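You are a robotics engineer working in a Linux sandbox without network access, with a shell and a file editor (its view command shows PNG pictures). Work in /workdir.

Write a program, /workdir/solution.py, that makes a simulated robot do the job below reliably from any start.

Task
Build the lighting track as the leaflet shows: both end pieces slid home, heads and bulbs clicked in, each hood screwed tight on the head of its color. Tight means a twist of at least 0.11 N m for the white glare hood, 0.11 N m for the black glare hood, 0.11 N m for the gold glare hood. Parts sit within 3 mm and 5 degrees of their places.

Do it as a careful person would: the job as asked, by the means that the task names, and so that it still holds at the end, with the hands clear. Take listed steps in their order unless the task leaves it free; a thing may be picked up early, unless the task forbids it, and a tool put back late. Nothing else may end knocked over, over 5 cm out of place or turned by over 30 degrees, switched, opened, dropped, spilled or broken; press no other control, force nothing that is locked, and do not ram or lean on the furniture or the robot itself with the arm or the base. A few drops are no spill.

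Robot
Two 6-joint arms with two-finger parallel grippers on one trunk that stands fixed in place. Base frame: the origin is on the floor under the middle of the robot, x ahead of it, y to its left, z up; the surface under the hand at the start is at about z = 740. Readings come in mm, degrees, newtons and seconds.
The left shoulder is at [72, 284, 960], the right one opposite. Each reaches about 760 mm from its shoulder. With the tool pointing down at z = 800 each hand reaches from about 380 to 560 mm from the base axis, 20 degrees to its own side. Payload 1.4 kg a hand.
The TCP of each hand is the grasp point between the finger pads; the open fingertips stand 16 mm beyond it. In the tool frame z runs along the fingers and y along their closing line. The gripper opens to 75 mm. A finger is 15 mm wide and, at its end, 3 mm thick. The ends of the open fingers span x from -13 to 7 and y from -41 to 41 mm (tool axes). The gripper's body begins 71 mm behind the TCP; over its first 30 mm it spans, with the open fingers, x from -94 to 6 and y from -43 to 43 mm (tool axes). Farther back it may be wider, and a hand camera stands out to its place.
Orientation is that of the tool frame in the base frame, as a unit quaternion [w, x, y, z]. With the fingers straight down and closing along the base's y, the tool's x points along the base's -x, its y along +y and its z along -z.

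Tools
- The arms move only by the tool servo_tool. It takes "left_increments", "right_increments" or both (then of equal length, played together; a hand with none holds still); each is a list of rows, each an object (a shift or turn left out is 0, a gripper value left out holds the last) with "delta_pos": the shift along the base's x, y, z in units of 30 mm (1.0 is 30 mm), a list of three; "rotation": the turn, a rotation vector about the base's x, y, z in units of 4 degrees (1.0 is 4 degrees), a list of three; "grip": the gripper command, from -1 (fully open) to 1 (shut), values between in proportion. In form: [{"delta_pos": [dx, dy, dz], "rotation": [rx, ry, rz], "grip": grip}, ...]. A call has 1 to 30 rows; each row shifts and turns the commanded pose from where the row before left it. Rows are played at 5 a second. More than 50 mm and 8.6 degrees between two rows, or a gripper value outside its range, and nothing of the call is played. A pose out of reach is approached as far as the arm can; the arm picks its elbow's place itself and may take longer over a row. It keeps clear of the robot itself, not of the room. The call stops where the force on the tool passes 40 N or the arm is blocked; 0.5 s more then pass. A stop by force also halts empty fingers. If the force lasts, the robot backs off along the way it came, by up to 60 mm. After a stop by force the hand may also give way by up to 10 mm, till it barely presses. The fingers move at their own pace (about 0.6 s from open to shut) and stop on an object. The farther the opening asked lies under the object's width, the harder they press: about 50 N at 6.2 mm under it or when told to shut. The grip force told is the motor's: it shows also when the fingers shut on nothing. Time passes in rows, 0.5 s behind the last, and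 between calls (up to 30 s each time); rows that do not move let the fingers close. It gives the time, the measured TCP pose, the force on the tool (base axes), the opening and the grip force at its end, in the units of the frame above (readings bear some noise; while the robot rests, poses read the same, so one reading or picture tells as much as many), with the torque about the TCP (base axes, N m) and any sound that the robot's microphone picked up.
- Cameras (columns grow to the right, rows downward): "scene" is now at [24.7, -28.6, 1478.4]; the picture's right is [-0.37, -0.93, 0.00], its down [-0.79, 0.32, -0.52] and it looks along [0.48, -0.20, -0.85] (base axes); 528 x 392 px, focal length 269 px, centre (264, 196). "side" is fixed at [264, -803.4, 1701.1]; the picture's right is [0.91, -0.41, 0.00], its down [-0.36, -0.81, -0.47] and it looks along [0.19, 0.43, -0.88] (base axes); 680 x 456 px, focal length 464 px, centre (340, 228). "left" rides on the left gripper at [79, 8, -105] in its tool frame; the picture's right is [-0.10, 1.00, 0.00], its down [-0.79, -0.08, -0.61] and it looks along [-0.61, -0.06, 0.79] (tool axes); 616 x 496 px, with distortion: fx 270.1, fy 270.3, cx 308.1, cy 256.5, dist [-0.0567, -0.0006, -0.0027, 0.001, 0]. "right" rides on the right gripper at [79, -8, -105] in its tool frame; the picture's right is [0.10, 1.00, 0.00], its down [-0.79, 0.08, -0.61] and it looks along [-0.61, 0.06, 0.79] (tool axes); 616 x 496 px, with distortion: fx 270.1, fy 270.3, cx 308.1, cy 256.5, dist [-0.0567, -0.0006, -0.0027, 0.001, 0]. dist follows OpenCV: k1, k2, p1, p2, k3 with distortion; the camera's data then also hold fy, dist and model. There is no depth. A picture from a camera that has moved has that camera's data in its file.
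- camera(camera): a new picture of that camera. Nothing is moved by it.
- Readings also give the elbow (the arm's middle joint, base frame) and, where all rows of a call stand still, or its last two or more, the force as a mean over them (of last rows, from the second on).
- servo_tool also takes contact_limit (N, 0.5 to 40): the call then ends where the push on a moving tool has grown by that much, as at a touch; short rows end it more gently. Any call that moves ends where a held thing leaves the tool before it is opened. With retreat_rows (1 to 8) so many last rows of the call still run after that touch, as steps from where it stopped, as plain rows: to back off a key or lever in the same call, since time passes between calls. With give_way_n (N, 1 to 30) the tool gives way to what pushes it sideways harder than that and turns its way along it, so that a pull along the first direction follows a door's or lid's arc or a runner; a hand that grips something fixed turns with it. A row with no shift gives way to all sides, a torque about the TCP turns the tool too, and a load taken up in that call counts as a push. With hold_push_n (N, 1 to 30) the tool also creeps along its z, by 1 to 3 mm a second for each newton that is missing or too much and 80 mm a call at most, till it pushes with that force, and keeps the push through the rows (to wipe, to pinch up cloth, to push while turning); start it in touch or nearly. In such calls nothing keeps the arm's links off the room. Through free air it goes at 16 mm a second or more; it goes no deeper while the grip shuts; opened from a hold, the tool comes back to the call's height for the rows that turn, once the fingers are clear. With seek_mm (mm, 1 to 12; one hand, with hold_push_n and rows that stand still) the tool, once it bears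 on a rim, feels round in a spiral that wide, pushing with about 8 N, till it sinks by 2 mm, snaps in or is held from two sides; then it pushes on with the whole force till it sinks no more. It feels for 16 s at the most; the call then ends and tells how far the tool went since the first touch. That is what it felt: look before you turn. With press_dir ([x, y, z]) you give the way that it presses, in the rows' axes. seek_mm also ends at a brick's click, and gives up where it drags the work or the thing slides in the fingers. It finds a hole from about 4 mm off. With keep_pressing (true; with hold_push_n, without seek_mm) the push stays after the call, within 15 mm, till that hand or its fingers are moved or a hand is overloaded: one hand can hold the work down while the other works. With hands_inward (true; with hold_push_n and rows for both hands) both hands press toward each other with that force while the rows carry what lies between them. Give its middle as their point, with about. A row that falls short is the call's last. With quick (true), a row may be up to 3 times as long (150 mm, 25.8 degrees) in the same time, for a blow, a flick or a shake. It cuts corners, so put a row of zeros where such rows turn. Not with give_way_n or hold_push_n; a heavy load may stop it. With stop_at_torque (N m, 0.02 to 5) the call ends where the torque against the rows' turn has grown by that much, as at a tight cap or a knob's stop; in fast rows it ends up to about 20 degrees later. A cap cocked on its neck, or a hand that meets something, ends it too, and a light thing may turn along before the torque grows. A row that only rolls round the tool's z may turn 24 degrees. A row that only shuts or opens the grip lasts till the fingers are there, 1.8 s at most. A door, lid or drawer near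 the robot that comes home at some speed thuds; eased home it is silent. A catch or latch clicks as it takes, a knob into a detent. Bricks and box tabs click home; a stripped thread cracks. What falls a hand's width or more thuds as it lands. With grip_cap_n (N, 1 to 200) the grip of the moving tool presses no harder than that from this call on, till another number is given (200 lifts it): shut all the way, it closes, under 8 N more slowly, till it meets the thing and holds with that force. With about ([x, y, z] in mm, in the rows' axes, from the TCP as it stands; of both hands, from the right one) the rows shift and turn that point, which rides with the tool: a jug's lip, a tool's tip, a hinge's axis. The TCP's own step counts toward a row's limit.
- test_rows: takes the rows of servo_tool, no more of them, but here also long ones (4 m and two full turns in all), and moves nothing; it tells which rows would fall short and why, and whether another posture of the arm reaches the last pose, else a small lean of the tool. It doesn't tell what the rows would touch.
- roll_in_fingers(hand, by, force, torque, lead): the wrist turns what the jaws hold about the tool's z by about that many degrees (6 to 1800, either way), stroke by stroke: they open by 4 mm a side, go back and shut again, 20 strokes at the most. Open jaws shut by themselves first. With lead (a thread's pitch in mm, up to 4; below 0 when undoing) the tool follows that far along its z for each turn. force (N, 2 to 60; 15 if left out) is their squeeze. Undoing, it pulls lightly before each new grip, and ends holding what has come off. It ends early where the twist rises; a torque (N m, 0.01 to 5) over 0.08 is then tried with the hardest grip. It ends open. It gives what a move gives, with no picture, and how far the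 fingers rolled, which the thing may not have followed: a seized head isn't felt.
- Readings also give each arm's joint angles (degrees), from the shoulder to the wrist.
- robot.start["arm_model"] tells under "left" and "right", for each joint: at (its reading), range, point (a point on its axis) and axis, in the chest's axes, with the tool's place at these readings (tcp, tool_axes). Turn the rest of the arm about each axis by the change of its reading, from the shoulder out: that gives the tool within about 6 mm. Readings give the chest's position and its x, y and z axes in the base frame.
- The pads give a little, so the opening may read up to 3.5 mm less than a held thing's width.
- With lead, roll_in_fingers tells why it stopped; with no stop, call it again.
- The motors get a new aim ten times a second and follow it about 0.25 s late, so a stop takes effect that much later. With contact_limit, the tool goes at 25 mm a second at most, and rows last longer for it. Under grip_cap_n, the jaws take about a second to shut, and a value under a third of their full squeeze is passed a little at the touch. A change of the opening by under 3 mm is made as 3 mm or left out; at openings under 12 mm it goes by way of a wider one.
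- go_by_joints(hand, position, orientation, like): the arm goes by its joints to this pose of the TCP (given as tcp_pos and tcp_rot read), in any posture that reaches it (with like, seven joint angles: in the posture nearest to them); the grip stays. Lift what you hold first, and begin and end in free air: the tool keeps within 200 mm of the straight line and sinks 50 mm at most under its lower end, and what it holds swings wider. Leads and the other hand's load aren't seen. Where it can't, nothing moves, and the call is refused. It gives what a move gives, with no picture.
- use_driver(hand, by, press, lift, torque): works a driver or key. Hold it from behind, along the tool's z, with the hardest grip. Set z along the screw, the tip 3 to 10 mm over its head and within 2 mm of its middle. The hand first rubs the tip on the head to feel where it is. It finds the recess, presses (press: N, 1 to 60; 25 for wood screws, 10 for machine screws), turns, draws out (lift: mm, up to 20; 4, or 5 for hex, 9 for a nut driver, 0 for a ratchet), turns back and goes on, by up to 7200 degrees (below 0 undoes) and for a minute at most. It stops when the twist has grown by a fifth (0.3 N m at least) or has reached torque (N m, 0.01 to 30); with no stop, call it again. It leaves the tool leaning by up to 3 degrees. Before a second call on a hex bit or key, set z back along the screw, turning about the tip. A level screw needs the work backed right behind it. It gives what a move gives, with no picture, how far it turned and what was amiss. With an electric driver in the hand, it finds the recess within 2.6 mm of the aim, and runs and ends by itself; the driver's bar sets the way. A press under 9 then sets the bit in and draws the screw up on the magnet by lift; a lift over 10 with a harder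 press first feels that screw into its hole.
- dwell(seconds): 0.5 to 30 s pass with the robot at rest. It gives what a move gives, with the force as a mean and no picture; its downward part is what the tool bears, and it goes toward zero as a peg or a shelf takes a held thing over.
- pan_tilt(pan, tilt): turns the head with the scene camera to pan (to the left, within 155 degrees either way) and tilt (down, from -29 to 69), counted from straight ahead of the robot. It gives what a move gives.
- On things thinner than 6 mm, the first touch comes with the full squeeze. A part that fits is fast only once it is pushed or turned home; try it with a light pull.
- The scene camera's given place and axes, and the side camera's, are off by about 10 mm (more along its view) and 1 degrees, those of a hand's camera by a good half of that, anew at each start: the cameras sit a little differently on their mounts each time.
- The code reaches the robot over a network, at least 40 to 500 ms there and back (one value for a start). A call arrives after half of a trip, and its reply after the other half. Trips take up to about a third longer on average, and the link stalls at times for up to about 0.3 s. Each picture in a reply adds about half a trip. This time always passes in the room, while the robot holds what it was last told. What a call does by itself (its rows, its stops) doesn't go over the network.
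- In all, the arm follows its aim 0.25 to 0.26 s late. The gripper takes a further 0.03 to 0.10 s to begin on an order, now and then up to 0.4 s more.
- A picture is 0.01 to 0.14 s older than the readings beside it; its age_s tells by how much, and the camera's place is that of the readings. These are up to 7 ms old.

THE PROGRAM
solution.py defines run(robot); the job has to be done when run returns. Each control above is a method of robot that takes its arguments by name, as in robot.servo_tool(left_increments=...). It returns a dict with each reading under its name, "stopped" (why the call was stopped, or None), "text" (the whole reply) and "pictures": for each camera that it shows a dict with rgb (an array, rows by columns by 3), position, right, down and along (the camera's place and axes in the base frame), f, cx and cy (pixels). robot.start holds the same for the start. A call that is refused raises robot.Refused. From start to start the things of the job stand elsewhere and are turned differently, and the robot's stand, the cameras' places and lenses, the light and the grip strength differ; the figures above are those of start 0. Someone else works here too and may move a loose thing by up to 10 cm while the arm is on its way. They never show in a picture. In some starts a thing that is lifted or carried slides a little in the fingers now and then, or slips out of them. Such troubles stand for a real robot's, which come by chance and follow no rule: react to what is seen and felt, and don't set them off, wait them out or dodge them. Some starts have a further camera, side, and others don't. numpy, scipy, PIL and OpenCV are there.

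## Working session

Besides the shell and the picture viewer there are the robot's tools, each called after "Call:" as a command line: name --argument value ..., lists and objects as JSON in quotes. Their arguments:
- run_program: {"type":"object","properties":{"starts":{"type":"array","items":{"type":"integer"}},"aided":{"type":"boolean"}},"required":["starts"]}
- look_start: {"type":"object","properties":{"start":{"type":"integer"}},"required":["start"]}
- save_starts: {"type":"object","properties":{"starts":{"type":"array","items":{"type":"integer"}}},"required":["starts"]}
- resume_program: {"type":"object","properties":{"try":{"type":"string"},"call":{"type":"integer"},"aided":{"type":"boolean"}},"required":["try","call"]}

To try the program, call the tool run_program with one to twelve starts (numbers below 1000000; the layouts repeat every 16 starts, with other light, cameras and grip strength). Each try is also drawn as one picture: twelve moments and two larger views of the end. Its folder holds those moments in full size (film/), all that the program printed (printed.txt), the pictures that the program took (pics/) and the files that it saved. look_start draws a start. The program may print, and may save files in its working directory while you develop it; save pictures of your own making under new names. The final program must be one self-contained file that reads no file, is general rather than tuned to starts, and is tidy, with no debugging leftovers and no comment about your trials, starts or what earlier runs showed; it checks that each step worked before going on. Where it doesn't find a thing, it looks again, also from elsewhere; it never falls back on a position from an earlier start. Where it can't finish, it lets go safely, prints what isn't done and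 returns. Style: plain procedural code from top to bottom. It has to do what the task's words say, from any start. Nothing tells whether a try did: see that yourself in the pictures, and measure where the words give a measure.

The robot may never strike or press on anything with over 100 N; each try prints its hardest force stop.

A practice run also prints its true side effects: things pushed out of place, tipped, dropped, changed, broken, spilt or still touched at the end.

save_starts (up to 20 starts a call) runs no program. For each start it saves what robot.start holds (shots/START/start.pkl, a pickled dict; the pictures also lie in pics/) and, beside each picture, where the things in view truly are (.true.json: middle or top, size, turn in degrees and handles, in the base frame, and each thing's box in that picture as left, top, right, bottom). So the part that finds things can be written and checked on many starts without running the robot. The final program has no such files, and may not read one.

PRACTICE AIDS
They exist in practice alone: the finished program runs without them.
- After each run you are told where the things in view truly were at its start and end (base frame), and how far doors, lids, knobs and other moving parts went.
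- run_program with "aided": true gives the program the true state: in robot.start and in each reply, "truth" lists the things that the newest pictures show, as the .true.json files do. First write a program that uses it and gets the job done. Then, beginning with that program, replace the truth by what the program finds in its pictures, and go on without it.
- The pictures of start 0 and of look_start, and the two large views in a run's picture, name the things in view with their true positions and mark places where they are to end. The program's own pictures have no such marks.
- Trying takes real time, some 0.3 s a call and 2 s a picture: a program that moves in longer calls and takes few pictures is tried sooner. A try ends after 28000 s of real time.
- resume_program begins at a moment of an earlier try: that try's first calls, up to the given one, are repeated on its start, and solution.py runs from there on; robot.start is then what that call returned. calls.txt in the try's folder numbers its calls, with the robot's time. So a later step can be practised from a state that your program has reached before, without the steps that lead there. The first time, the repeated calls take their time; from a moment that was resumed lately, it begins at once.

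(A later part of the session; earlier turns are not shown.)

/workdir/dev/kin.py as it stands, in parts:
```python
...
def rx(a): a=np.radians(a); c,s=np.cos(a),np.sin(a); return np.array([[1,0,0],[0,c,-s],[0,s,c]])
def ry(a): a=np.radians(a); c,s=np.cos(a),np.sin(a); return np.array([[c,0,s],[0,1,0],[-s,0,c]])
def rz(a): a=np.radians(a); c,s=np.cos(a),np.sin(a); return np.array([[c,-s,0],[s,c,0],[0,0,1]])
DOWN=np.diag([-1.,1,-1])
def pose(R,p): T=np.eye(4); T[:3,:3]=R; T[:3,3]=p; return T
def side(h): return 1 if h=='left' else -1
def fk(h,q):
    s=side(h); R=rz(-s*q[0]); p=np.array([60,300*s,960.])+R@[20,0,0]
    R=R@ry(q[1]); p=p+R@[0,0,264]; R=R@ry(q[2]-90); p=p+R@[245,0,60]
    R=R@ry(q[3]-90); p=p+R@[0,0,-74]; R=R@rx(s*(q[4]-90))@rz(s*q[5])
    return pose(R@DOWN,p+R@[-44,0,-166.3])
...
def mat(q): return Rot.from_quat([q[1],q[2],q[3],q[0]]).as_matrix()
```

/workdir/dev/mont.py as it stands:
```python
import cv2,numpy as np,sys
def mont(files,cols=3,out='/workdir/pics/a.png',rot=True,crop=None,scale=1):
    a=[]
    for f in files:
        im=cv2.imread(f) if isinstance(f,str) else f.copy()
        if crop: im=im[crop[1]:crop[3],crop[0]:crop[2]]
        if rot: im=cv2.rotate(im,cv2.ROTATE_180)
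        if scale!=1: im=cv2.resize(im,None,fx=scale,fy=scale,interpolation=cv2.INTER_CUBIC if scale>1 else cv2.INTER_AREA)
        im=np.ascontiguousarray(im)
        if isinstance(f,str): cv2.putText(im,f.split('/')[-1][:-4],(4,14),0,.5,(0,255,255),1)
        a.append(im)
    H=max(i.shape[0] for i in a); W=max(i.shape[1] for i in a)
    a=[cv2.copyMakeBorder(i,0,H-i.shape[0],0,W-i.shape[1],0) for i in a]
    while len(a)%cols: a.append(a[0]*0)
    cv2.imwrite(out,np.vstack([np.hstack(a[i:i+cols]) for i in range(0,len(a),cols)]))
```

```bash
cd /workdir/dev
cat > vis0.py <<'E'
import cv2
from scipy.spatial import ConvexHull
def inv(T): return pose(T[:3,:3].T,-T[:3,:3].T@T[:3,3])
def apply(T,P): return np.asarray(P)@T[:3,:3].T+T[:3,3]
def unit(v): v=np.asarray(v,float); return v/np.maximum(np.linalg.norm(v,axis=-1,keepdims=True),1e-12)
def turn(rv): return cv2.Rodrigues(np.radians(np.asarray(rv,float)))[0]
def rotvec(R): return np.degrees(Rot.from_matrix(R).as_rotvec())
def nudged(T,d): return pose(turn(d[3:])@T[:3,:3],T[:3,3]+d[:3])
def between(A,B): return np.r_[B[:3,3]-A[:3,3],rotvec(B[:3,:3]@A[:3,:3].T)]

def line_rows(a,b,n1,n2,rounding=0.,step=4.):
    a,b=np.asarray(a,float),np.asarray(b,float); n=max(2,int(np.linalg.norm(b-a)/step+0.437))
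    t=(np.arange(n)[:,None]+.5)/n
    return np.hstack([a+t*(b-a),np.tile(np.r_[unit(b-a),n1,n2,rounding],(n,1))])
def ring_rows(r,z,n1,n2,centre=(0,0),rounding=0.,step=4.):
    n=max(8,int(2*np.pi*r/step+0.437)); a=np.arange(n)*2*np.pi/n; c,s,o=np.cos(a),np.sin(a),np.ones(n)
    return np.c_[centre[0]+r*c,centre[1]+r*s,z*o,-s,c,0*o,n1[0]*c,n1[0]*s,n1[1]*o,n2[0]*c,n2[0]*s,n2[1]*o,rounding*o]
def box(x0,x1,y0,y1,z0,z1,rounding=0.,step=4.,tone=None):
    b=np.array([[x0,y0,z0],[x1,y1,z1]],float); inner=b+[[rounding],[-rounding]]; rows=[]
    for k in range(3):
        i,j=(k+1)%3,(k+2)%3
        for u in (0,1):
            for v in (0,1):
                e=inner.copy(); e[:,i]=inner[u,i]; e[:,j]=inner[v,j]
                rows.append(line_rows(e[0],e[1],np.eye(3)[i]*(2*u-1),np.eye(3)[j]*(2*v-1),rounding,step))
    hull=np.array([[x,y,z] for x in b[:,0] for y in b[:,1] for z in b[:,2]])
    s=.4*rounding
    return dict(edges=np.vstack(rows),hull=hull,planes=np.c_[np.vstack([-np.eye(3),np.eye(3)]),np.r_[-b[0],b[1]]-s],cones=[],tone=tone)
def lathe(profile,step=4.,tone=None,soft=()):
    p=np.array(profile,float); d=np.diff(p,axis=0); normals=np.vstack([[0,-1],unit(np.c_[d[:,1],-d[:,0]]),[0,1]])
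    rows=[ring_rows(r,z,normals[i],normals[i+1],step=step) for i,(r,z) in enumerate(p)]
    a=np.arange(16)*np.pi/8; c,s=np.cos(a),np.sin(a)
    hull=np.vstack([np.c_[r*c,r*s,z+0*c] for r,z in p])
    planes=[np.c_[n[0]*c,n[0]*s,n[1]+0*c,n[0]*.98*r+n[1]*z+0*c] for (r,z),n in zip(p,normals[1:-1])]
    planes=np.vstack(planes+[[0,0,-1,-p[0,1]],[0,0,1,p[-1,1]]])
    return dict(edges=np.vstack(rows),hull=hull,planes=planes,cones=[np.r_[p[i],p[i+1],normals[i+1]] for i in range(len(d))],tone=tone)
def polytope(verts,step=4.,tone=None):
    verts=np.asarray(verts,float); h=ConvexHull(verts); rows=[]
    for i,near in enumerate(h.neighbors):
        for k,j in enumerate(near):
            if j>i and h.equations[i,:3]@h.equations[j,:3]<.985:
                a,b=verts[np.sort(np.delete(h.simplices[i],k))]; rows.append(line_rows(a,b,h.equations[i,:3],h.equations[j,:3],0,step))
    return dict(edges=np.vstack(rows),hull=verts,planes=h.equations*[1,1,1,-1],cones=[],tone=tone)
UP=(0,0,1.)
def rect_mark(x0,x1,y0,y1,z,step=4.):
    c=[(x0,y0,z),(x1,y0,z),(x1,y1,z),(x0,y1,z)]
    return np.vstack([line_rows(c[i-1],c[i],UP,UP,0,step) for i in range(4)])
def ring_mark(r,z,centre=(0,0),step=4.): return ring_rows(r,z,(0,1),(0,1),centre,step=step)
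def model(solids,marks=()):
    return dict(solids=solids,edges=np.vstack([s['edges'] for s in solids]+list(marks)),
                cones=np.array([c for s in solids for c in s['cones']]).reshape(-1,6),
                planes=np.vstack([s['planes'] for s in solids]),first=np.cumsum([0]+[len(s['planes']) for s in solids])[:-1],
                hull=np.vstack([s['hull'] for s in solids]))
def outline(m,eye):
    e=m['edges']; P,tan,n1,n2=e[:,:3],e[:,3:6],e[:,6:9],e[:,9:12]; ray=unit(eye-P)
    a,b=(n1*ray).sum(1),(n2*ray).sum(1); rim=(a>0)!=(b>0)
    out=unit(np.where(rim[:,None],n1*abs(b)[:,None]+n2*abs(a)[:,None],n1+n2))
    P=P+out*e[:,12:]; seen=np.maximum(a,b)>.08
    rows=[np.c_[P,tan,out,seen,rim]]
    d,az=np.hypot(eye[0],eye[1]),np.arctan2(eye[1],eye[0])
    for r0,z0,r1,z1,nr,nz in m['cones']:
        c=(r0-nz*(eye[2]-z0)/nr)/max(d,1e-6); n=max(1,int(np.hypot(r1-r0,z1-z0)/3+.437)); t=(np.arange(n)[:,None]+.5)/n
        for th in az+np.array([1,-1])*np.arccos(np.clip(c,-1,1)):
            u=np.array([np.cos(th),np.sin(th),0]); A,B=r0*u+[0,0,z0],r1*u+[0,0,z1]
            rows.append(np.c_[A+t*(B-A),np.tile(np.r_[unit(B-A),nr*u+[0,0,nz],abs(c)<.97,1],(n,1))])
    rows=np.vstack(rows)
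    return rows[:,:3],rows[:,3:6],rows[:,6:9],rows[:,9]>0,rows[:,10]>0
def hidden(m,eye,P,grow=0.,slack=1.):
    d=P-eye; L=np.linalg.norm(d,axis=1); N=m['planes'][:,:3]
    num=m['planes'][:,3]+grow-N@eye; den=(d/L[:,None])@N.T; den[abs(den)<1e-9]=1e-9; t=num/den
    enter=np.maximum.reduceat(np.where(den<0,t,0),m['first'],axis=1)
    leave=np.minimum.reduceat(np.where(den>0,t,1e9),m['first'],axis=1)
    return (enter+slack<np.minimum(leave,L[:,None])).any(1)
def make_view(pic):
    img=np.ascontiguousarray(pic['rgb']); f=pic['f']; cx,cy=pic['cx']-.5,pic['cy']-.5; ok=np.ones(img.shape[:2],np.uint8)
    if 'dist' in pic:
        K=np.array([[f,0,cx],[0,pic['fy'],cy],[0,0,1]]); K2=np.array([[f,0,cx+30],[0,f,cy+25],[0,0,1]])
        mx,my=cv2.initUndistortRectifyMap(K,np.array(pic['dist'],float),None,K2,(img.shape[1]+60,img.shape[0]+50),cv2.CV_32FC1)
        img=cv2.remap(img,mx,my,cv2.INTER_CUBIC,borderMode=cv2.BORDER_REPLICATE); ok=cv2.remap(ok,mx,my,cv2.INTER_NEAREST); cx,cy=cx+30,cy+25
    R=Rot.from_matrix(np.c_[pic['right'],pic['down'],pic['along']]).as_matrix()
    return dict(rgb=img,smooth=cv2.GaussianBlur(img.astype(np.float32),(0,0),.7),ok=cv2.erode(ok,np.ones((9,9),np.uint8),borderValue=0),f=f,c=np.array([cx,cy]),T=pose(R,pic['position']))
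def project(v,P,T=None):
    T=v['T'] if T is None else T
    X=(np.asarray(P,float)-T[:3,3])@T[:3,:3]; z=np.maximum(X[...,2:],1.)
    return v['c']+v['f']*X[...,:2]/z,X[...,2]
def on_plane(v,uv,z):
    r=np.concatenate([(np.asarray(uv,float)-v['c'])/v['f'],np.ones(np.shape(uv)[:-1]+(1,))],-1)@v['T'][:3,:3].T
    return v['T'][:3,3]+r*(z-v['T'][2,3])/r[...,2:]
def in_picture(v,uv,z):
    h,w=v['ok'].shape; u=np.clip(np.round(uv),0,[w-1,h-1]).astype(int)
    return (z>20)&(v['ok'][u[:,1],u[:,0]]>0)
def visible_edges(v,m,T,others=()):
    eye=apply(inv(T),v['T'][:3,3]); P,tan,out,seen,rim=outline(m,eye); X=apply(T,P); uv,z=project(v,X)
    idx=np.nonzero(seen&in_picture(v,uv,z))[0]
    if len(idx): idx=idx[~hidden(m,eye,P[idx])]
    for m2,T2,grow in others:
        if len(idx): I=inv(T2); idx=idx[~hidden(m2,apply(I,v['T'][:3,3]),apply(I,X[idx]),grow)]
    d=project(v,X[idx]+tan[idx]@T[:3,:3].T*.5)[0]-uv[idx]; keep=np.linalg.norm(d,axis=1)*z[idx]/v['f']>.12
    idx,d=idx[keep],unit(d[keep]); n=np.c_[d[:,1],-d[:,0]]
    o=project(v,X[idx]+out[idx]@T[:3,:3].T*.5)[0]-uv[idx]; n*=np.where((o*n).sum(1)<0,-1,1)[:,None]
    return dict(idx=idx,X=X[idx],uv=uv[idx],z=z[idx],n=n,rim=rim[idx])
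def search_edges(v,e,reach):
    s=np.arange(-np.ceil(reach)-2,np.ceil(reach)+2.1,.5); n=e['n']; t=np.c_[-n[:,1],n[:,0]]; prof=0
    for k in (-1.3,0,1.3):
        g=((e['uv']+k*t)[:,None]+s[None,:,None]*n[:,None]).astype(np.float32); prof=prof+cv2.remap(v['smooth'],g,None,cv2.INTER_LINEAR,borderMode=cv2.BORDER_REPLICATE)/3
    grad=np.linalg.norm(prof[:,2:]-prof[:,:-2],axis=2); s=s[2:-2]; mid=grad[:,1:-1]
    peak=(mid>=grad[:,:-2])&(mid>grad[:,2:])&(mid>3)
    score=peak*np.minimum(mid,25)**.7*np.exp(-.5*(s/(.6*reach))**2); j=score.argmax(1); i=np.arange(len(j))
    a,b,c=grad[i,j],grad[i,j+1],grad[i,j+2]
    off=s[j]+.25*(a-c)/np.minimum(a-2*b+c,-1e-6)
    w=(score[i,j]>0)*np.clip(b/14,0,1)**2
    return np.where(w>0,off,0),w
def pixel_gradient(v,e):
    R=v['T'][:3,:3]; xy=(e['uv']-v['c'])/v['f']
    return (np.c_[e['n'],-(e['n']*xy).sum(1)]*(v['f']/e['z'])[:,None])@R.T
def twist_rows(g,X,o): return np.c_[g,np.cross(X-o,g)*np.pi/180]
E
cat > mods.py <<'E'
S=dict(bL=560,bW=75,bH=10,tL=380,tW=36,tH=22,sL=51,sW=14,sP=110,tOff=0,scx=8,scy=8,
 hsL=52,hsW=16,hsP=95,bhR=12,bhP=80,
 tgL=50,tgW=13,tgH=11,adW=32,adH=20,stR=7,cup0=48,chR=25,chH=4,cup1=81,colR=26,inR=23,adRho=2,
 fT=16,fTW=29,fz0=3,fz1=17,fRho=1.5,d1x=-21,d1r=9,d2x=8,d2r=3,cT=16,
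 baseR=10,b1=15,coneR=12,rimR0=24,rim0=40,faceR=23,dotR=7,hoodIn=23,hoodCh=1)
def m_track(S):
    top=S['bH']+S['tH']; L=S['tL']/2; o=S['tOff']; w=S['sW']/2
    marks=[rect_mark(-w,w,k*S['sP']-S['sL']/2,k*S['sP']+S['sL']/2,top,3) for k in (-1,0,1)]
    return model([box(-S['bW']/2,S['bW']/2,o-S['bL']/2,o+S['bL']/2,0,S['bH'],step=6),box(-S['tW']/2,S['tW']/2,-L,L,S['bH'],top,step=6)],marks)
def m_hblock(S): return model([box(-140,140,-30,30,-11,11,step=6)],[rect_mark(k*S['hsP']-S['hsL']/2,k*S['hsP']+S['hsL']/2,-S['hsW']/2,S['hsW']/2,11) for k in (-1,0,1)])
def m_bblock(S): return model([box(-105,105,-27.5,27.5,-11,11,step=6)],[ring_mark(S['bhR'],11,(k*S['bhP'],0)) for k in (-1,0,1)])
def m_head(S):
    z=-44.5; a0=z+S['tgH']; a1=a0+S['adH']
    return model([box(-S['tgL']/2,S['tgL']/2,-S['tgW']/2,S['tgW']/2,z,a0,step=3),box(-31,31,-S['adW']/2,S['adW']/2,a0,a1,S['adRho'],step=3),lathe([(S['stR'],a1),(S['stR'],z+S['cup0'])],3),
      lathe([(S['chR'],z+S['cup0']),(29,z+S['cup0']+S['chH']),(29,z+S['cup1'])],3),lathe([(S['colR'],z+S['cup1']),(S['colR'],44.5)],3)],[ring_mark(S['inR'],44.5,step=3)])
def m_feed(S):
    x=36-S['fT']
    return model([box(-36,x,-18,18,-13,13,S['fRho'],3),box(x,36,-S['fTW']/2,S['fTW']/2,S['fz0']-13,S['fz1']-13,step=3)],[ring_mark(S['d1r'],13,(S['d1x'],0),3),ring_mark(S['d2r'],13.3,(S['d2x'],0),3)])
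def m_cap(S):
    x=19-S['cT']
    return model([box(-19,x,-18,18,-13,13,S['fRho'],3),box(x,19,-S['fTW']/2,S['fTW']/2,S['fz0']-13,S['fz1']-13,step=3)])
def m_bulb(S):
    z=-25.5
    return model([lathe([(S['baseR'],z),(S['baseR'],z+S['b1'])],3),lathe([(S['coneR'],z+S['b1']),(S['rimR0'],z+S['rim0']),(25,25)],3)],[ring_mark(S['faceR'],25,step=3),ring_mark(S['dotR'],25.3,step=3)])
def m_hood(S): return model([lathe([(29,-23),(29,23-S['hoodCh']),(29-S['hoodCh'],23)],3)],[ring_mark(S['hoodIn'],23,step=3)])
MK={'track':m_track,'head block':m_hblock,'bulb block':m_bblock,'head':m_head,'feed':m_feed,'cap':m_cap,'bulb':m_bulb,'hood':m_hood}
def kind_of(name):
    for k in ['head block','bulb block','head','feed','cap','bulb','hood']:
        if k in name: return k
E
cat > dv.py <<'E'
import pickle,json,glob,time,sys
exec(open('/workdir/dev/kin.py').read()); exec(open('/workdir/dev/vis0.py').read()); exec(open('/workdir/dev/mods.py').read())
from mont import mont
np.set_printoptions(precision=2,suppress=True,linewidth=170)
def load(run):
    log=pickle.load(open(f'/workdir/runs/{run}/log.pkl','rb')); V=[]; last=None
    for i,(name,kw,rep) in enumerate(log):
        if 'left_tcp_pos' in rep: last=rep
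        if name=='camera':
            h=kw['camera']; v=make_view(rep['pictures'][h]); v.update(hand=h,call=i,rep=last,T0=v['T'].copy(),truth=rep.get('truth'))
            if h in('left','right'): v.update(q=np.delete(last[h+'_joint angles'],2),tool=pose(mat(last[h+'_tcp_rot']),last[h+'_tcp_pos']),width=last[h+'_width'])
            V.append(v)
    return V,log
def draw(v,items,scale=2,others=()):
    im=cv2.resize(v['rgb'][...,::-1],None,fx=scale,fy=scale,interpolation=cv2.INTER_CUBIC)
    for m,T in items:
        e=visible_edges(v,m,T,others)
        for p in e['uv']: cv2.circle(im,tuple(np.round(((p+.5)*scale-.5)*8).astype(int)),8,(0,255,0),-1,cv2.LINE_AA,3)
    return im
E
python3 - <<'E'
exec(open('dv.py').read())
V,log=load('005_start3')
for h in ['left','right']:
    v=[v for v in V if v['hand']==h][0]; M=inv(v['tool'])@v['T']; print(h,M[:3].ravel().round(4).tolist())
ims=[]
for h in ['left','right']:
    W=[v for v in V if v['hand']==h][22:27]
    for v in (W[0],W[2],W[4]):
        im=(255*(v['rgb'][200:470,90:590,::-1]/255.)**.55).astype(np.uint8); ims.append(im)
mont(ims,rot=False,scale=1.25)
W=[v for v in V if v['hand']=='left'][27:]
mont([(255*(v['rgb'][60:420,130:560,::-1]/255.)**.55).astype(np.uint8) for v in W],cols=4,out='/workdir/pics/b.png')
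E
```

```text
left [-0.0962, -0.7891, -0.6066, 78.9655, 0.9954, -0.0766, -0.0582, 7.8375, -0.0005, -0.6094, 0.7928, -104.3118]
right [0.098, -0.7879, -0.608, 78.8004, 0.9952, 0.0763, 0.0615, -8.1842, -0.0021, -0.6111, 0.7916, -104.6155]
```

View /workdir/pics/a.png

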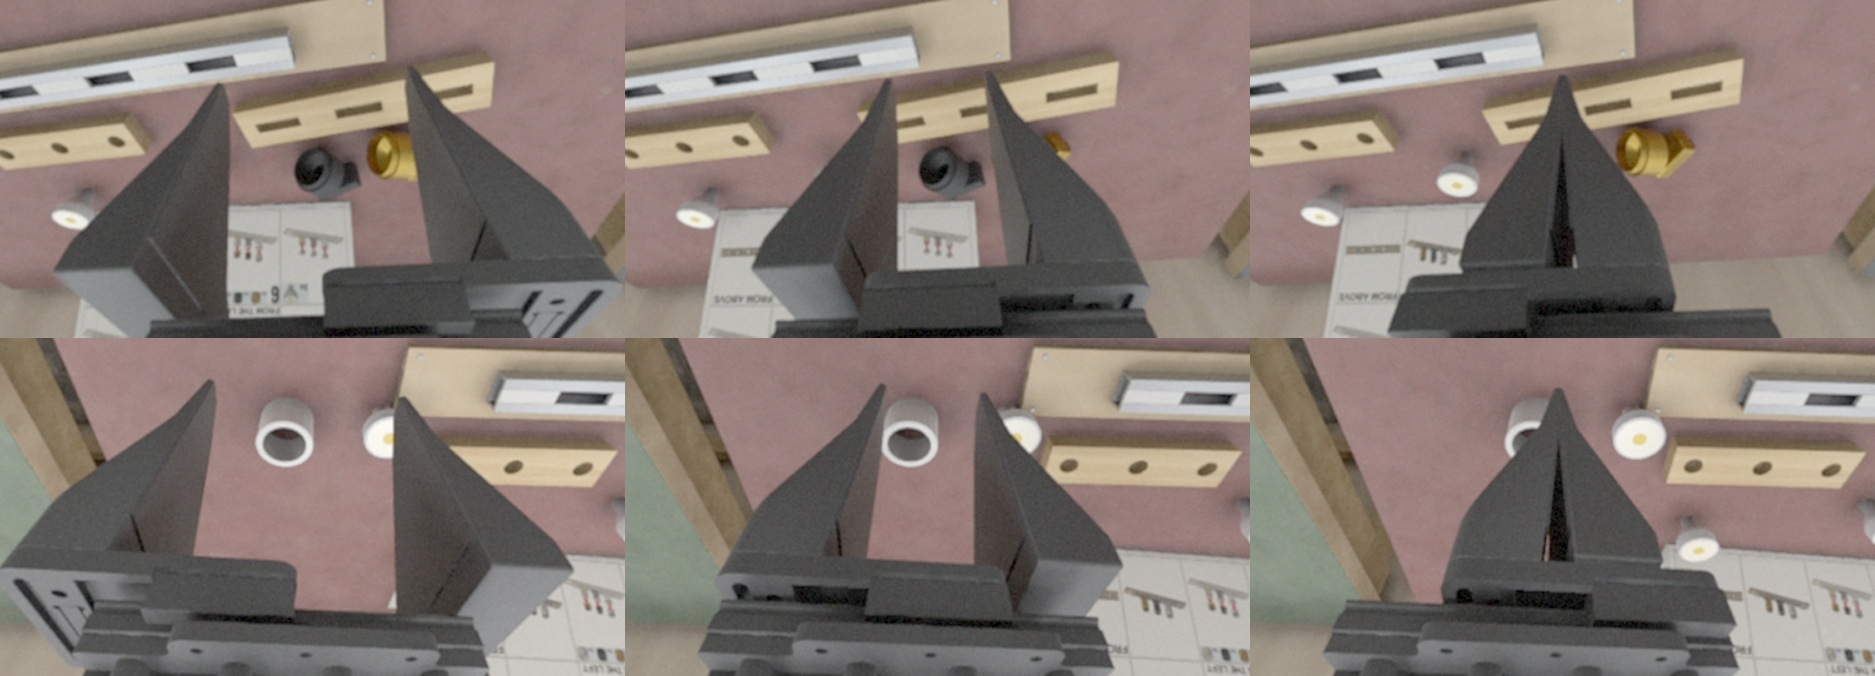

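View /workdir/pics/b.png

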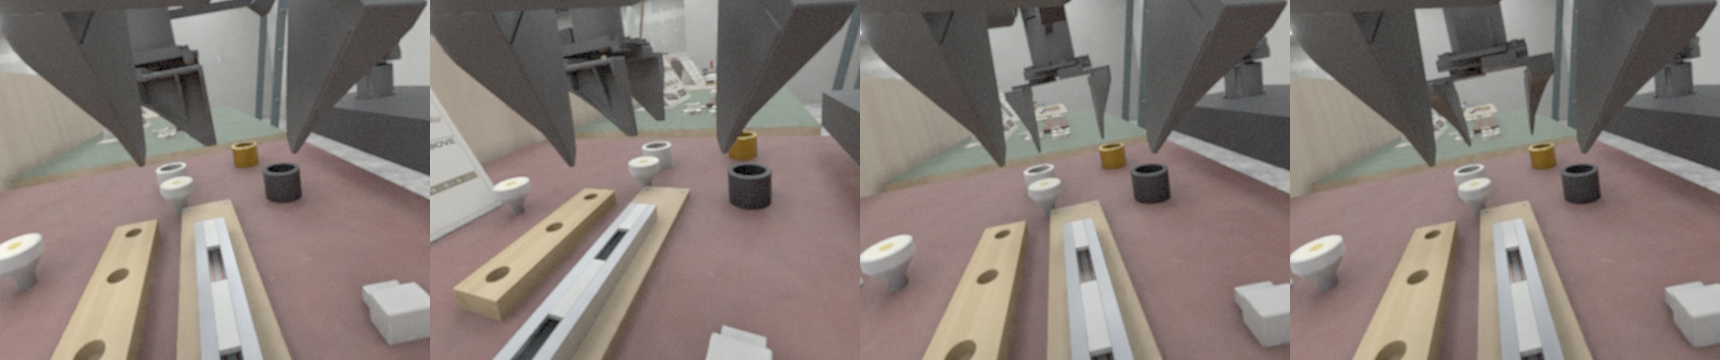

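```bash
cd /workdir/dev; cat > ba.py <<'E'
exec(open('/workdir/dev/dv.py').read())
def rough_fingers(w):
    out=[]
    for s in (1,-1):
        y=w/2
        out.append(polytope([[7,s*y,16],[-3,s*y,16],[7,s*(y+3),16],[-3,s*(y+3),16],[9,s*y,-72],[9,s*(y+27),-72],[8,s*(y+24),-45],[-90,s*y,-72],[-90,s*(y+27),-72]],step=30))
    out.append(box(-94,12,-62,62,-200,-62,step=100))
    return model(out)
def truth_objs(log):
    objs=[]
    for t in log[0][2]['truth']:
        objs.append(dict(name=t['name'],kind=kind_of(t['name']),T=pose(rz(t['yaw'])@ry(0),t['centre']),t=t))
        if objs[-1]['kind']=='head':
            best=None
            objs[-1]['T']=pose(rz(t['yaw'])@rx(t['tilt']),t['centre'])
    return objs
def classes(v):
    I=cv2.GaussianBlur(v['rgb'].astype(np.float32),(0,0),1.2)+3
    a=np.log(I[...,0]/I[...,1]); b=np.log(I[...,1]/I[...,2]); L=I.mean(2)
    wood=(b>0.2)&(L>50); white=(abs(a)<0.13)&(b<0.15)&(L>85); table=(a>0.22)&(b<0.18)
    return wood,white,table
def coarse(v,items):
    wood,white,table=classes(v); sc=4
    obs=cv2.resize(np.dstack([wood,white,table]).astype(np.float32)*v['ok'][...,None],None,fx=1/sc,fy=1/sc,interpolation=cv2.INTER_AREA)
    pts=[];lab=[]
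    for m,T,kind in items:
        for k,s in enumerate(m['solids']):
            if kind in('track','head block','bulb block'):
                lo,hi=s['hull'].min(0),s['hull'].max(0)
                g=np.stack(np.meshgrid(np.arange(lo[0]+3,hi[0],6),np.arange(lo[1]+3,hi[1],6),[hi[2]]),-1).reshape(-1,3)
                if kind=='track' and k==0: g=g[(abs(g[:,0])>26)|(abs(g[:,1])>200)]
                pts.append(apply(T,g)); lab+=[1 if (kind=='track' and k==1) else 0]*len(g)
    pts=np.vstack(pts); lab=np.array(lab)
    uv,z=project(v,pts); ok=in_picture(v,uv,z); 
    I=inv(v['T']@inv(v['T0'])@v['tool']); ok&=~hidden(v['fingers'],apply(I,v['T'][:3,3]),apply(I,pts),3)
    pts,lab=pts[ok],lab[ok]
    def score(d):
        uv,z=project(v,pts,nudged(v['T'],d)); u=np.clip(np.round(uv/sc-.4),0,[obs.shape[1]-1,obs.shape[0]-1]).astype(int)
        return (obs[u[:,1],u[:,0],lab]-obs[u[:,1],u[:,0],2]).sum()-0.002*len(pts)*((d/[6,6,6,4,4,4])**2).sum()
    rng=np.random.default_rng(0); d=np.zeros(6); s=score(d)
    for it in range(900):
        k=1 if it<300 else .4 if it<600 else .15
        c=d+rng.normal(size=6)*[3,3,3,3,3,3]*k*(rng.random(6)<.7); sc_=score(c)
        if sc_>s: d,s=c,sc_
    v['T']=nudged(v['T'],d)
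def bundle(V,objs,S,free,reaches,campri=(8,5),verbose=True):
    for reach in reaches:
        M={k:MK[k](S) for k in MK}; Md={p:{k:MK[k]({**S,p:S[p]+1e-3}) for k in MK} for p in free}
        dep={k:[p for p in free if Md[p][k]['edges'].shape==M[k]['edges'].shape and abs(Md[p][k]['edges']-M[k]['edges']).max()>1e-9] for k in MK}
        n=6*len(V)+6*len(objs)+len(free); H=np.zeros((n,n)); b=np.zeros(n); res={}
        for i,v in enumerate(V):
            tl=v['T']@inv(v['T0'])@v['tool']
            for j,o in enumerate(objs):
                if o.get('skip',lambda v:False)(v): continue
                uv,z=project(v,apply(o['T'],M[o['kind']]['hull']))
                if not in_picture(v,uv,z).any() and o['kind']!='track': continue
                oth=[(v['fingers'],tl,4)]+[(M[p['kind']],p['T'],1) for p in objs if p is not o and np.linalg.norm(p['T'][:3,3]-o['T'][:3,3])<(400 if 'track' in(o['kind'],p['kind']) else 220)]
                e=visible_edges(v,M[o['kind']],o['T'],oth)
                if len(e['idx'])<5: continue
                r,w=search_edges(v,e,reach); w=w/(1+(r/(.25*reach+.1))**2)**2*np.minimum(1,(3*v['f']/e['z']/3))
                g=pixel_gradient(v,e); J=[-twist_rows(g,e['X'],v['T'][:3,3]),twist_rows(g,e['X'],o['T'][:3,3])]; col=list(range(6*i,6*i+6))+list(range(6*len(V)+6*j,6*len(V)+6*j+6))
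                eye=apply(inv(o['T']),v['T'][:3,3])
                for p in dep[o['kind']]:
                    Xd=outline(Md[p][o['kind']],eye)[0]
                    J.append((((apply(o['T'],Xd[e['idx']])-e['X'])/1e-3)*g).sum(1)[:,None]); col.append(n-len(free)+free.index(p))
                J=np.hstack(J); H[np.ix_(col,col)]+=J.T@(J*w[:,None]); b[col]+=J.T@(w*r)
                res.setdefault(o['kind'],[]).append(np.c_[r,w])
            W=1/np.repeat(campri,3)**2; k=np.arange(6*i,6*i+6); H[k,k]+=W; b[k]-=W*between(v['T0'],v['T'])
        for j,o in enumerate(objs):
            o.setdefault('T0',o['T'].copy()); W=1/np.array(o['sig'],float)**2; k=np.arange(6*len(V)+6*j,6*len(V)+6*j+6); H[k,k]+=W; b[k]-=W*between(o['T0'],o['T'])
        k=np.arange(n-len(free),n); H[k,k]+=1
        x=np.linalg.solve(H,b)
        for i,v in enumerate(V): v['T']=nudged(v['T'],x[6*i:6*i+6])
        for j,o in enumerate(objs): o['T']=nudged(o['T'],x[6*len(V)+6*j:6*len(V)+6*j+6])
        for k,p in enumerate(free): S[p]+=x[n-len(free)+k]
    if verbose: print({k:round(float(np.sqrt((np.vstack(r)[:,0]**2*np.vstack(r)[:,1]).sum()/np.vstack(r)[:,1].sum())),2) for k,r in res.items()})
def setup(run):
    V,log=load(run); objs=truth_objs(log)
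    bb=[o for o in objs if o['kind']=='bulb block'][0]
    for o in objs: o['sig']=[.1,.1,.01,.01,.01,.3] if o['kind']!='head' else [.3,.3,.3,2,2,2]
    objs.append(dict(name='track',kind='track',T=pose(np.eye(3),bb['T'][:3,3]+[-98,135,-11]),sig=[10,10,.01,.01,.01,2]))
    V=[v for v in V if v['hand']!='scene']
    for v in V: v['fingers']=rough_fingers(v['width'])
    return V,objs,log
E
python3 - <<'E'
exec(open('ba.py').read())
t=time.time()
V,objs,log=setup('005_start3')
for o in objs:
    if o['kind']=='head': print(o['t'])
V=V[:22]+V[27:49]
M={k:MK[k](S) for k in MK}
for v in V: coarse(v,[(M[o['kind']],o['T'],o['kind']) for o in objs])
use=[o for o in objs if o['kind']!='head']
bundle(V,use,S,[],[10,8,6,4,3]); print(time.time()-t)
fr=['bL','bW','bH','tL','tW','tH','sL','sW','sP','tOff','hsL','hsW','hsP','bhR','bhP']
bundle(V,use,S,fr,[5,4,4,3,3,2,2]); print({k:round(S[k],2) for k in fr}); print(objs[-1]['T'])
pickle.dump(([v['T'] for v in V],S),open('/tmp/b3.pkl','wb'))
mont([draw(v,[(MK[o['kind']](S),o['T']) for o in objs],1) for v in V[1:44:8]],crop=(30,20,646,380))
print(np.array([between(v['T0'],v['T']) for v in V[::4]]))
E
```

```text
{'name': 'white track head', 'centre': [297.0, 178.0, 766.0], 'size': [62.0, 58.0, 89.0], 'yaw': 166.0, 'tilt': 74, 'foot_top_z': [725.0, 806.0]}
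{'name': 'black track head', 'centre': [613.0, 266.0, 766.0], 'size': [62.0, 58.0, 89.0], 'yaw': -64.0, 'tilt': 74, 'foot_top_z': [725.0, 806.0]}
{'name': 'gold track head', 'centre': [587.0, 369.0, 766.0], 'size': [62.0, 58.0, 89.0], 'yaw': -33.0, 'tilt': 74, 'foot_top_z': [725.0, 806.0]}
{'cap': 0.57, 'bulb': 0.52, 'bulb block': 0.43, 'head block': 0.4, 'track': 0.38, 'feed': 0.57, 'hood': 0.59}
10.037944078445435
{'cap': 0.42, 'bulb': 0.35, 'bulb block': 0.24, 'head block': 0.23, 'track': 0.22, 'feed': 0.39, 'hood': 0.41}
{'bL': np.float64(561.11), 'bW': np.float64(75.05), 'bH': np.float64(11.74), 'tL': np.float64(380.18), 'tW': np.float64(35.98), 'tH': np.float64(20.34), 'sL': np.float64(50.53), 'sW': np.float64(13.72), 'sP': np.float64(110.18), 'tOff': np.float64(0.47), 'hsL': np.float64(52.75), 'hsW': np.float64(14.44), 'hsP': np.float64(94.97), 'bhR': np.float64(10.34), 'bhP': np.float64(79.93)}
[[  1.    -0.    -0.   410.73]
 [  0.     1.    -0.    70.09]
 [  0.     0.     1.   740.  ]
 [  0.     0.     0.     1.  ]]
[[ -2.44  -1.5   -7.04  -2.42  -1.59  -3.5 ]
 [  0.42  -1.12  -4.97  -1.76  -4.03  -3.71]
 [ -7.02   3.03  -4.71  -1.21  -3.28  -3.97]
 [-16.8   -5.2    1.36  -2.    -5.28  -3.26]
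 [ -3.29  -2.11  -6.59  -2.08  -2.19  -3.84]
 [ -8.46   3.62  -1.66  -0.41  -4.41  -3.2 ]
 [  8.44   0.82   2.06   0.02   1.1   -3.  ]
 [ -7.68   0.87  -4.7   -0.56  -0.87  -3.33]
 [ -6.23  -1.23  -3.05  -0.49   1.04  -3.28]
 [  4.58   5.99   2.35  -0.8    1.4   -3.49]
 [ -4.56   4.69   3.39  -1.1    1.65  -3.52]]
```

View /workdir/pics/a.png

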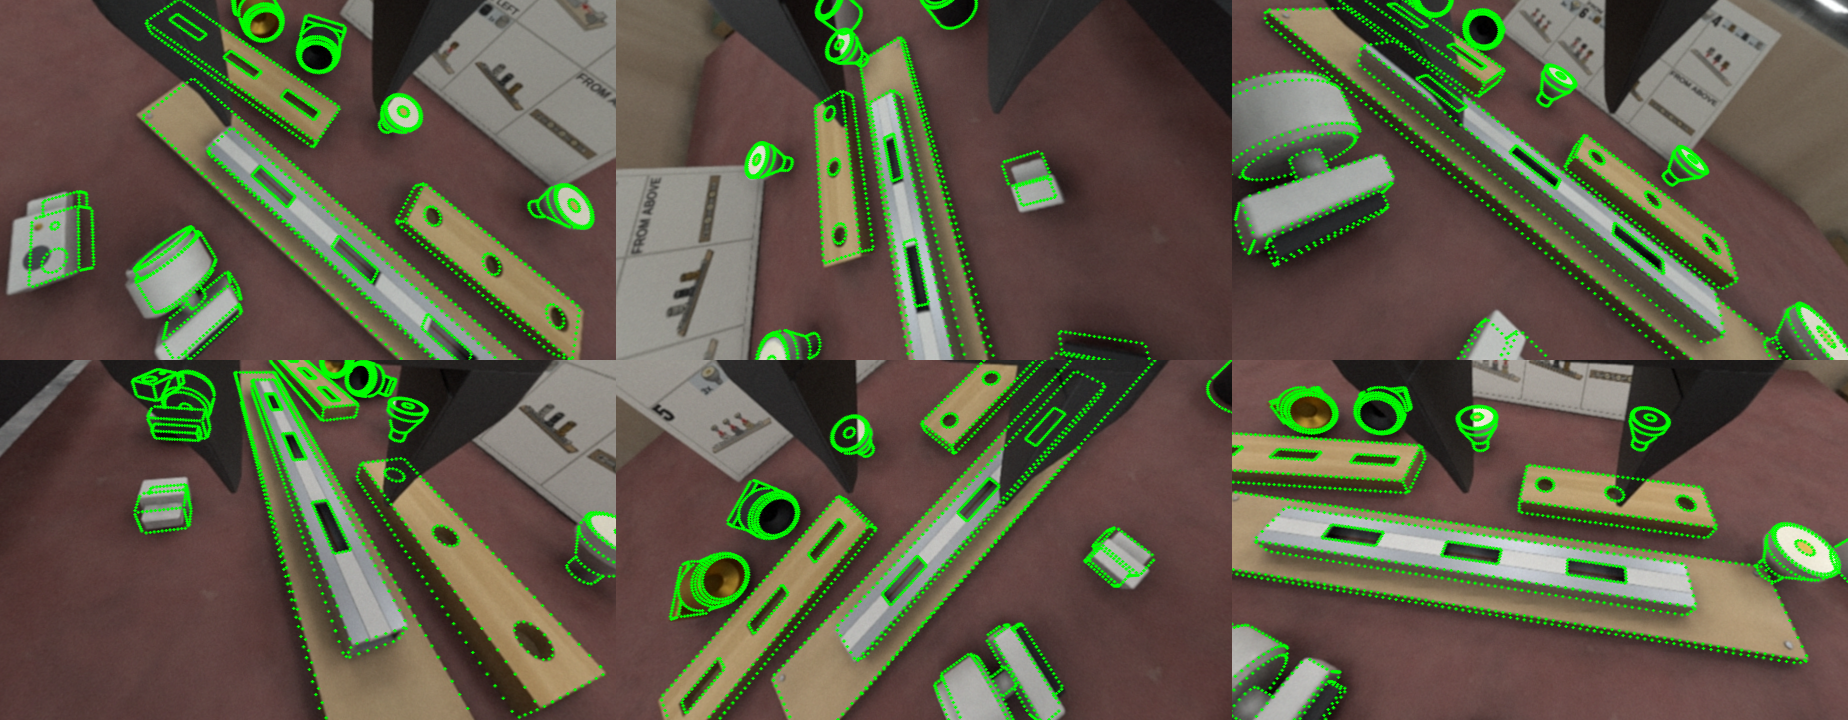

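```bash
cd /workdir/dev; sed -i 's/^S=dict(bL=560,bW=75,bH=10,tL=380,tW=36,tH=22,sL=51,sW=14,/S=dict(bL=560,bW=75,bH=12,tL=380,tW=36,tH=20,sL=50.6,sW=13.8,/; s/hsL=52,hsW=16,hsP=95,bhR=12/hsL=52.7,hsW=14.5,hsP=95,bhR=10.4/' mods.py; cat > em.py <<'E'
exec(open('/workdir/dev/ba.py').read())
from scipy.optimize import least_squares
def chain(h,q):
    s=side(h); P=[];A=[]
    p=np.array([60,300*s,960.]); P.append(p); A.append([0,0,-s]); R=rz(-s*q[0]); p=p+R@[20,0,0]; P.append(p); A.append(R[:,1])
    R=R@ry(q[1]); p=p+R@[0,0,264]; P.append(p); A.append(R[:,1]); R=R@ry(q[2]-90); p=p+R@[245,0,60]; P.append(p); A.append(R[:,1])
    R=R@ry(q[3]-90); p=p+R@[0,0,-74]; P.append(p); A.append(s*R[:,0]); R=R@rx(s*(q[4]-90)); P.append(p); A.append(s*R[:,2]); R=R@rz(s*q[5])
    return np.array(P),np.array(A,float),pose(R@DOWN,p+R@[-44,0,-166.3])
def grav(h,q):
    P,A,T=chain(h,q); ms=[(1.3,(P[1]+P[2])/2,2),(1.0,(P[2]+P[3])/2,3),(.45,(P[3]+P[4])/2,4),(.4,P[4],5),(.7,apply(T,[-38,0,-95]),6)]
    return np.array([sum(m*9.81e-3*np.cross(c-P[j],[0,0,-1])@A[j] for m,c,k in ms if k>j) for j in range(6)])
def predict(v,x,terms):
    dq=x[:6].copy(); k=12
    for t in terms: dq=dq+x[k:k+6]*v[t]; k+=6
    T=fk(v['hand'],v['q']+dq); M=inv(v['tool'])@v['T0']
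    return T@nudged(M,x[6:12])
def fit_arm(W,terms,sig=3):
    n=12+6*len(terms); pri=np.r_[[3]*6,[4]*3,[.6]*3,[sig]*(n-12)]
    f=lambda x:np.concatenate([between(predict(v,x,terms),v['T'])/[1,1,1,.25,.25,.25] for v in W]+[x/pri])
    x=least_squares(f,np.zeros(n),loss='cauchy',f_scale=3).x
    return x,np.array([between(predict(v,x,terms),v['T']) for v in W])
def features(V,log):
    for v in V:
        h=v['hand']; v['g']=grav(h,v['q']); v['sg']=np.tanh(v['g']/.05)
        qs=[np.delete(r[h+'_joint angles'],2) for n,k,r in log[:v['call']] if 'left_tcp_pos' in r]
        v['dir']=np.sign(qs[-1]-qs[-3])
E
cat > em1.py <<'E'
exec(open('/workdir/dev/em.py').read())
for run in sys.argv[1:]:
    V,objs,log=setup(run); V=V[:22]+V[27:49]; features(V,log)
    M={k:MK[k](S) for k in MK}
    for v in V: coarse(v,[(M[o['kind']],o['T'],o['kind']) for o in objs])
    use=[o for o in objs if o['kind']!='head' and o.get('t',{}).get('tilt',0)==0]
    bundle(V,use,S,[],[10,8,6,4,3])
    for it in range(2):
        for h in ['left','right']:
            W=[v for v in V if v['hand']==h]; x,r=fit_arm(W,['g','sg'])
            for v in W: v['T']=predict(v,x,['g','sg'])
        bundle(V,use,S,[],[8,6,5,4,3,2,2])
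    pickle.dump(([{k:v[k] for k in ['hand','q','T','T0','tool','g','sg','dir','call']} for v in V],[o['T'] for o in objs]),open(f'/tmp/{run}.pkl','wb'))
    print(run,objs[-1]['T'][:3,3],rotvec(objs[-1]['T'][:3,:3]))
    for h in ['left','right']:
        W=[v for v in V if v['hand']==h]
        for terms in [[],['g'],['g','sg'],['g','sg','dir']]:
            x,r=fit_arm(W,terms); print(h,terms,'med',np.median(abs(r),0),'max',abs(r).max(0))
        print(x.reshape(-1,6))
E
(python3 em1.py 005_start3 > /tmp/o1 & python3 em1.py 005_start6 005_start19 > /tmp/o2; wait); cat /tmp/o1 /tmp/o2 | grep -v cap
```

```text
005_start3 [410.97  70.13 740.  ] [ 0.02  0.01 -0.  ]
left [] med [1.01 1.63 1.06 0.2  0.15 0.11] max [7.02 6.46 5.04 0.43 0.57 0.34]
left ['g'] med [1.05 1.61 0.59 0.11 0.19 0.09] max [6.27 6.09 3.41 0.63 0.45 0.3 ]
left ['g', 'sg'] med [1.01 1.69 0.51 0.13 0.17 0.11] max [6.13 6.11 3.17 0.55 0.5  0.27]
left ['g', 'sg', 'dir'] med [0.65 1.08 0.66 0.14 0.17 0.14] max [7.11 5.58 3.37 0.56 0.49 0.59]
[[ 0.79 -1.83  1.51 -5.1  -0.65 -2.81]
 [ 3.17 -2.99 -0.38  0.32  0.03  0.27]
 [ 0.    0.15  0.16  0.24 -0.75  0.01]
 [-0.   -1.83  1.51  0.05  0.33  0.15]
 [ 0.17 -0.09 -0.18 -0.05 -0.04 -0.13]]
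right [] med [0.68 0.71 1.13 0.15 0.1  0.21] max [2.32 2.44 2.46 0.37 0.6  0.72]
right ['g'] med [0.85 0.78 0.92 0.13 0.08 0.19] max [2.34 2.4  2.91 0.36 0.42 0.7 ]
right ['g', 'sg'] med [0.83 0.77 0.76 0.13 0.1  0.19] max [2.15 2.27 2.88 0.31 0.28 0.69]
right ['g', 'sg', 'dir'] med [0.39 0.7  0.75 0.13 0.12 0.14] max [2.13 2.78 2.78 0.28 0.29 0.48]
[[-0.54  0.08 -0.16  0.65  0.11  2.69]
 [-7.35  1.96 -2.08 -0.09  0.49  0.05]
 [-0.    0.03  0.05 -0.02 -0.41  0.03]
 [ 0.    0.08 -0.16  0.37 -0.06  0.65]
 [-0.11 -0.15 -0.21 -0.12 -0.13  0.04]]
005_start6 [460.74 -29.98 740.  ] [0.   0.01 0.01]
left [] med [0.96 1.27 1.12 0.32 0.18 0.16] max [4.47 2.64 6.66 0.77 1.34 0.43]
left ['g'] med [0.89 1.45 0.88 0.23 0.18 0.15] max [3.37 3.7  6.14 0.75 1.57 0.42]
left ['g', 'sg'] med [0.75 1.5  0.94 0.24 0.14 0.13] max [3.17 3.81 6.26 0.83 1.71 0.46]
left ['g', 'sg', 'dir'] med [0.73 1.13 0.74 0.22 0.13 0.13] max [3.93 3.04 6.61 0.8  1.6  0.34]
[[ 1.09 -0.99 -0.47 -1.47  2.31 -0.87]
 [-0.8  -6.02  8.39  0.14  0.17  0.31]
 [ 0.    0.08  0.42  0.45 -2.28  0.1 ]
 [-0.   -0.99 -0.47  0.03  0.51  0.71]
 [ 0.13 -0.03  0.03 -0.03  0.1  -0.08]]
right [] med [0.64 0.71 0.55 0.12 0.09 0.13] max [2.64 2.01 2.19 0.72 0.84 0.31]
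right ['g'] med [0.53 0.71 0.42 0.06 0.07 0.14] max [2.23 1.95 2.5  0.71 0.69 0.3 ]
right ['g', 'sg'] med [0.51 0.76 0.42 0.07 0.08 0.13] max [2.27 1.98 2.56 0.74 0.68 0.29]
right ['g', 'sg', 'dir'] med [0.45 0.72 0.46 0.06 0.07 0.1 ] max [2.29 2.03 3.16 0.63 0.6  0.28]
[[-0.21 -0.6  -0.51 -0.54 -0.63  0.92]
 [-3.53 -0.08 -4.58  0.22 -0.25  0.05]
 [ 0.    0.06  0.42 -0.02 -0.01  0.02]
 [-0.   -0.6  -0.51 -0.29  0.03  0.13]
 [-0.05 -0.08 -0.04 -0.1  -0.08 -0.04]]
005_start19 [410.9   70.1  739.99] [0.01 0.01 0.02]
left [] med [0.77 1.45 1.13 0.17 0.21 0.1 ] max [9.87 6.86 4.82 0.5  1.95 0.41]
left ['g'] med [0.74 1.45 0.7  0.16 0.2  0.08] max [10.76  7.02  3.4   0.63  1.8   0.34]
left ['g', 'sg'] med [0.82 1.5  0.78 0.15 0.22 0.11] max [10.8   7.08  3.44  0.71  1.64  0.31]
left ['g', 'sg', 'dir'] med [0.96 1.36 0.65 0.11 0.18 0.16] max [10.21  6.32  2.79  0.72  1.31  0.45]
[[ 0.86 -1.94  2.38 -4.76 -0.51 -2.2 ]
 [ 7.05  5.82 -9.91 -0.23  0.01 -0.09]
 [ 0.    0.2  -0.24 -0.25 -0.47 -0.01]
 [ 0.   -1.94  2.38  0.13  0.25  0.68]
 [ 0.15 -0.19 -0.14 -0.14 -0.05 -0.09]]
right [] med [1.   0.82 1.05 0.15 0.1  0.17] max [3.39 3.23 2.66 0.54 0.78 0.58]
right ['g'] med [1.07 0.84 0.83 0.09 0.09 0.18] max [3.17 3.2  3.15 0.37 0.59 0.58]
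right ['g', 'sg'] med [1.03 0.78 0.72 0.11 0.09 0.18] max [3.16 3.05 3.05 0.27 0.37 0.53]
right ['g', 'sg', 'dir'] med [0.8  0.89 0.7  0.11 0.12 0.14] max [2.97 2.54 2.68 0.26 0.34 0.33]
[[-0.57  0.01 -0.17  0.33  0.02  3.36]
 [ 0.94  1.61  0.61 -0.28 -0.54  0.05]
 [ 0.    0.03  0.13 -0.17  0.2   0.  ]
 [ 0.    0.01 -0.17  0.42 -0.17  0.43]
 [-0.1  -0.21 -0.32 -0.2  -0.15 -0.03]]
```

```bash
cd /workdir/dev; python3 - <<'E'
exec(open('em.py').read())
run='005_start3'
V,objs,log=setup(run); V=V[:22]+V[27:49]
D,OT=pickle.load(open(f'/tmp/{run}.pkl','rb'))
for v,d in zip(V,D): v.update(d)
for o,T in zip(objs,OT): o['T']=T
M={k:MK[k](S) for k in MK}
W=V[:22]; x,r=fit_arm(W,['g','sg'])
for v,rr in zip(W,r):
    tl=v['T']@inv(v['T0'])@v['tool']; s=''
    for o in objs:
        if o['kind'] in('track','bulb block','head block','cap','feed'):
            e=visible_edges(v,M[o['kind']],o['T'],[(v['fingers'],tl,4)])
            if len(e['idx'])>10: a,w=search_edges(v,e,4); s+=f" {o['kind'][:5]} {(abs(a[w>.3])<.7).mean():.2f}"
    print(np.round(v['q']),rr,s)
k=np.argsort(-abs(r[:,:3]).max(1))[:6]; print(k)
mont([draw(W[i],[(M[o['kind']],o['T']) for o in objs],1) for i in k],crop=(0,0,676,380),scale=.9)
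E
```

```text
[ 32.  36.  73.  74.  99. -42.] [-0.8  -0.14  0.31  0.06  0.13  0.05]  cap 0.39 bulb  0.99 head  0.99 track 0.99
[ 6. 29. 78. 75. 76. 52.] [-4.78  6.11 -1.13 -0.55 -0.31  0.13]  feed 0.61 bulb  0.97 head  1.00 track 0.90
[ 15.  15.  99.  59.  73. -68.] [1.73 0.05 3.17 0.16 0.19 0.25]  feed 0.71 cap 0.33 bulb  0.79 head  0.98 track 1.00
[ 21.  28.  90.  61.  83. -72.] [ 0.14 -1.48  0.49 -0.13  0.03 -0.02]  feed 0.72 bulb  0.06 head  0.96 track 1.00
[ 14.  33.  81.  70.  78. -71.] [-1.41  2.15 -0.15 -0.13 -0.15  0.08]  feed 0.68 bulb  0.70 head  0.92 track 0.98
[ 46.  57.  43.  79.  88. -33.] [-3.84 -0.79 -1.79  0.14 -0.13 -0.02]  cap 0.43 bulb  0.71 track 0.82
[ 51.  14. 110.  54. 123.  42.] [ 0.08 -1.42  2.66  0.55  0.5   0.25]  cap 0.07 bulb  0.60 head  0.82 track 0.93
[ 26.  19. 119.  16.  69.  61.] [ 0.68 -1.02 -2.64  0.05 -0.34 -0.02]  cap 0.05 bulb  0.99 track 1.00
[ 16.   6. 119.  39.  94.  28.] [ 1.1   3.    2.18 -0.16  0.34 -0.03]  cap 0.25 bulb  0.95 head  0.99 track 0.99
[ 67.  32.  87.  58. 124. -28.] [-0.73  0.05  1.18  0.05  0.28 -0.1 ]  cap 0.13 bulb  0.64 track 0.85
[ 55.  32.  79.  59. 110.  -4.] [-0.19 -4.06  0.53  0.37 -0.12 -0.12]  cap 0.10 bulb  0.99 head  0.82 track 0.98
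[ 43.  38.  72.  68. 101.  -5.] [-0.27 -0.12 -0.39  0.11 -0.18  0.27]  cap 0.40 bulb  0.97 head  0.96 track 0.91
[ 8. 37. 83. 68. 69. 99.] [-6.13  2.84 -0.19 -0.38 -0.48  0.01]  cap 0.25 bulb  0.76 head  0.74 track 0.96
[ 44.  11. 108.  37.  91.  84.] [-0.74 -4.85 -0.22  0.18 -0.08  0.16]  cap 0.06 bulb  0.99 track 0.88
[ 43.  31.  79.  66. 102.  37.] [-1.97 -0.24 -0.74 -0.05 -0.14 -0.11]  cap 0.42 bulb  0.99 head  0.98 track 0.82
[31. 42. 68. 66. 90.  6.] [-0.73  2.37 -0.96 -0.12 -0.39  0.27]  cap 0.34 bulb  0.98 head  0.96 track 0.86
[42. 34. 76. 56. 91.  3.] [-0.21 -1.5  -0.45  0.02 -0.1  -0.06]  bulb  0.95 head  0.87 track 0.89
[ 29.   1. 138.   9.  91.  68.] [ 0.93 -1.87  0.18  0.39  0.41 -0.21]  cap 0.45 bulb  0.81 head  0.93 track 0.98
[25. 34. 78. 68. 90. -4.] [-1.24  1.61 -0.04 -0.08 -0.03  0.06]  cap 0.39 bulb  0.97 head  0.99 track 0.82
[  2.  34.  79.  70.  65. -47.] [-1.22  4.04 -0.93 -0.41 -0.16  0.19]  cap 0.36 bulb  0.95 head  0.99 track 0.98
[-13.  31.  87.  70.  59.  32.] [-5.03  1.77  0.38 -0.04 -0.43  0.2 ]  feed 0.52 bulb  0.75 head  0.78 track 0.73
[ 40.  44.  57.  78.  86. -65.] [-3.4  -2.84 -0.45  0.11 -0.13  0.08]  cap 0.26 bulb  0.80 track 0.97
[12  1 20 13 10 19]
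```

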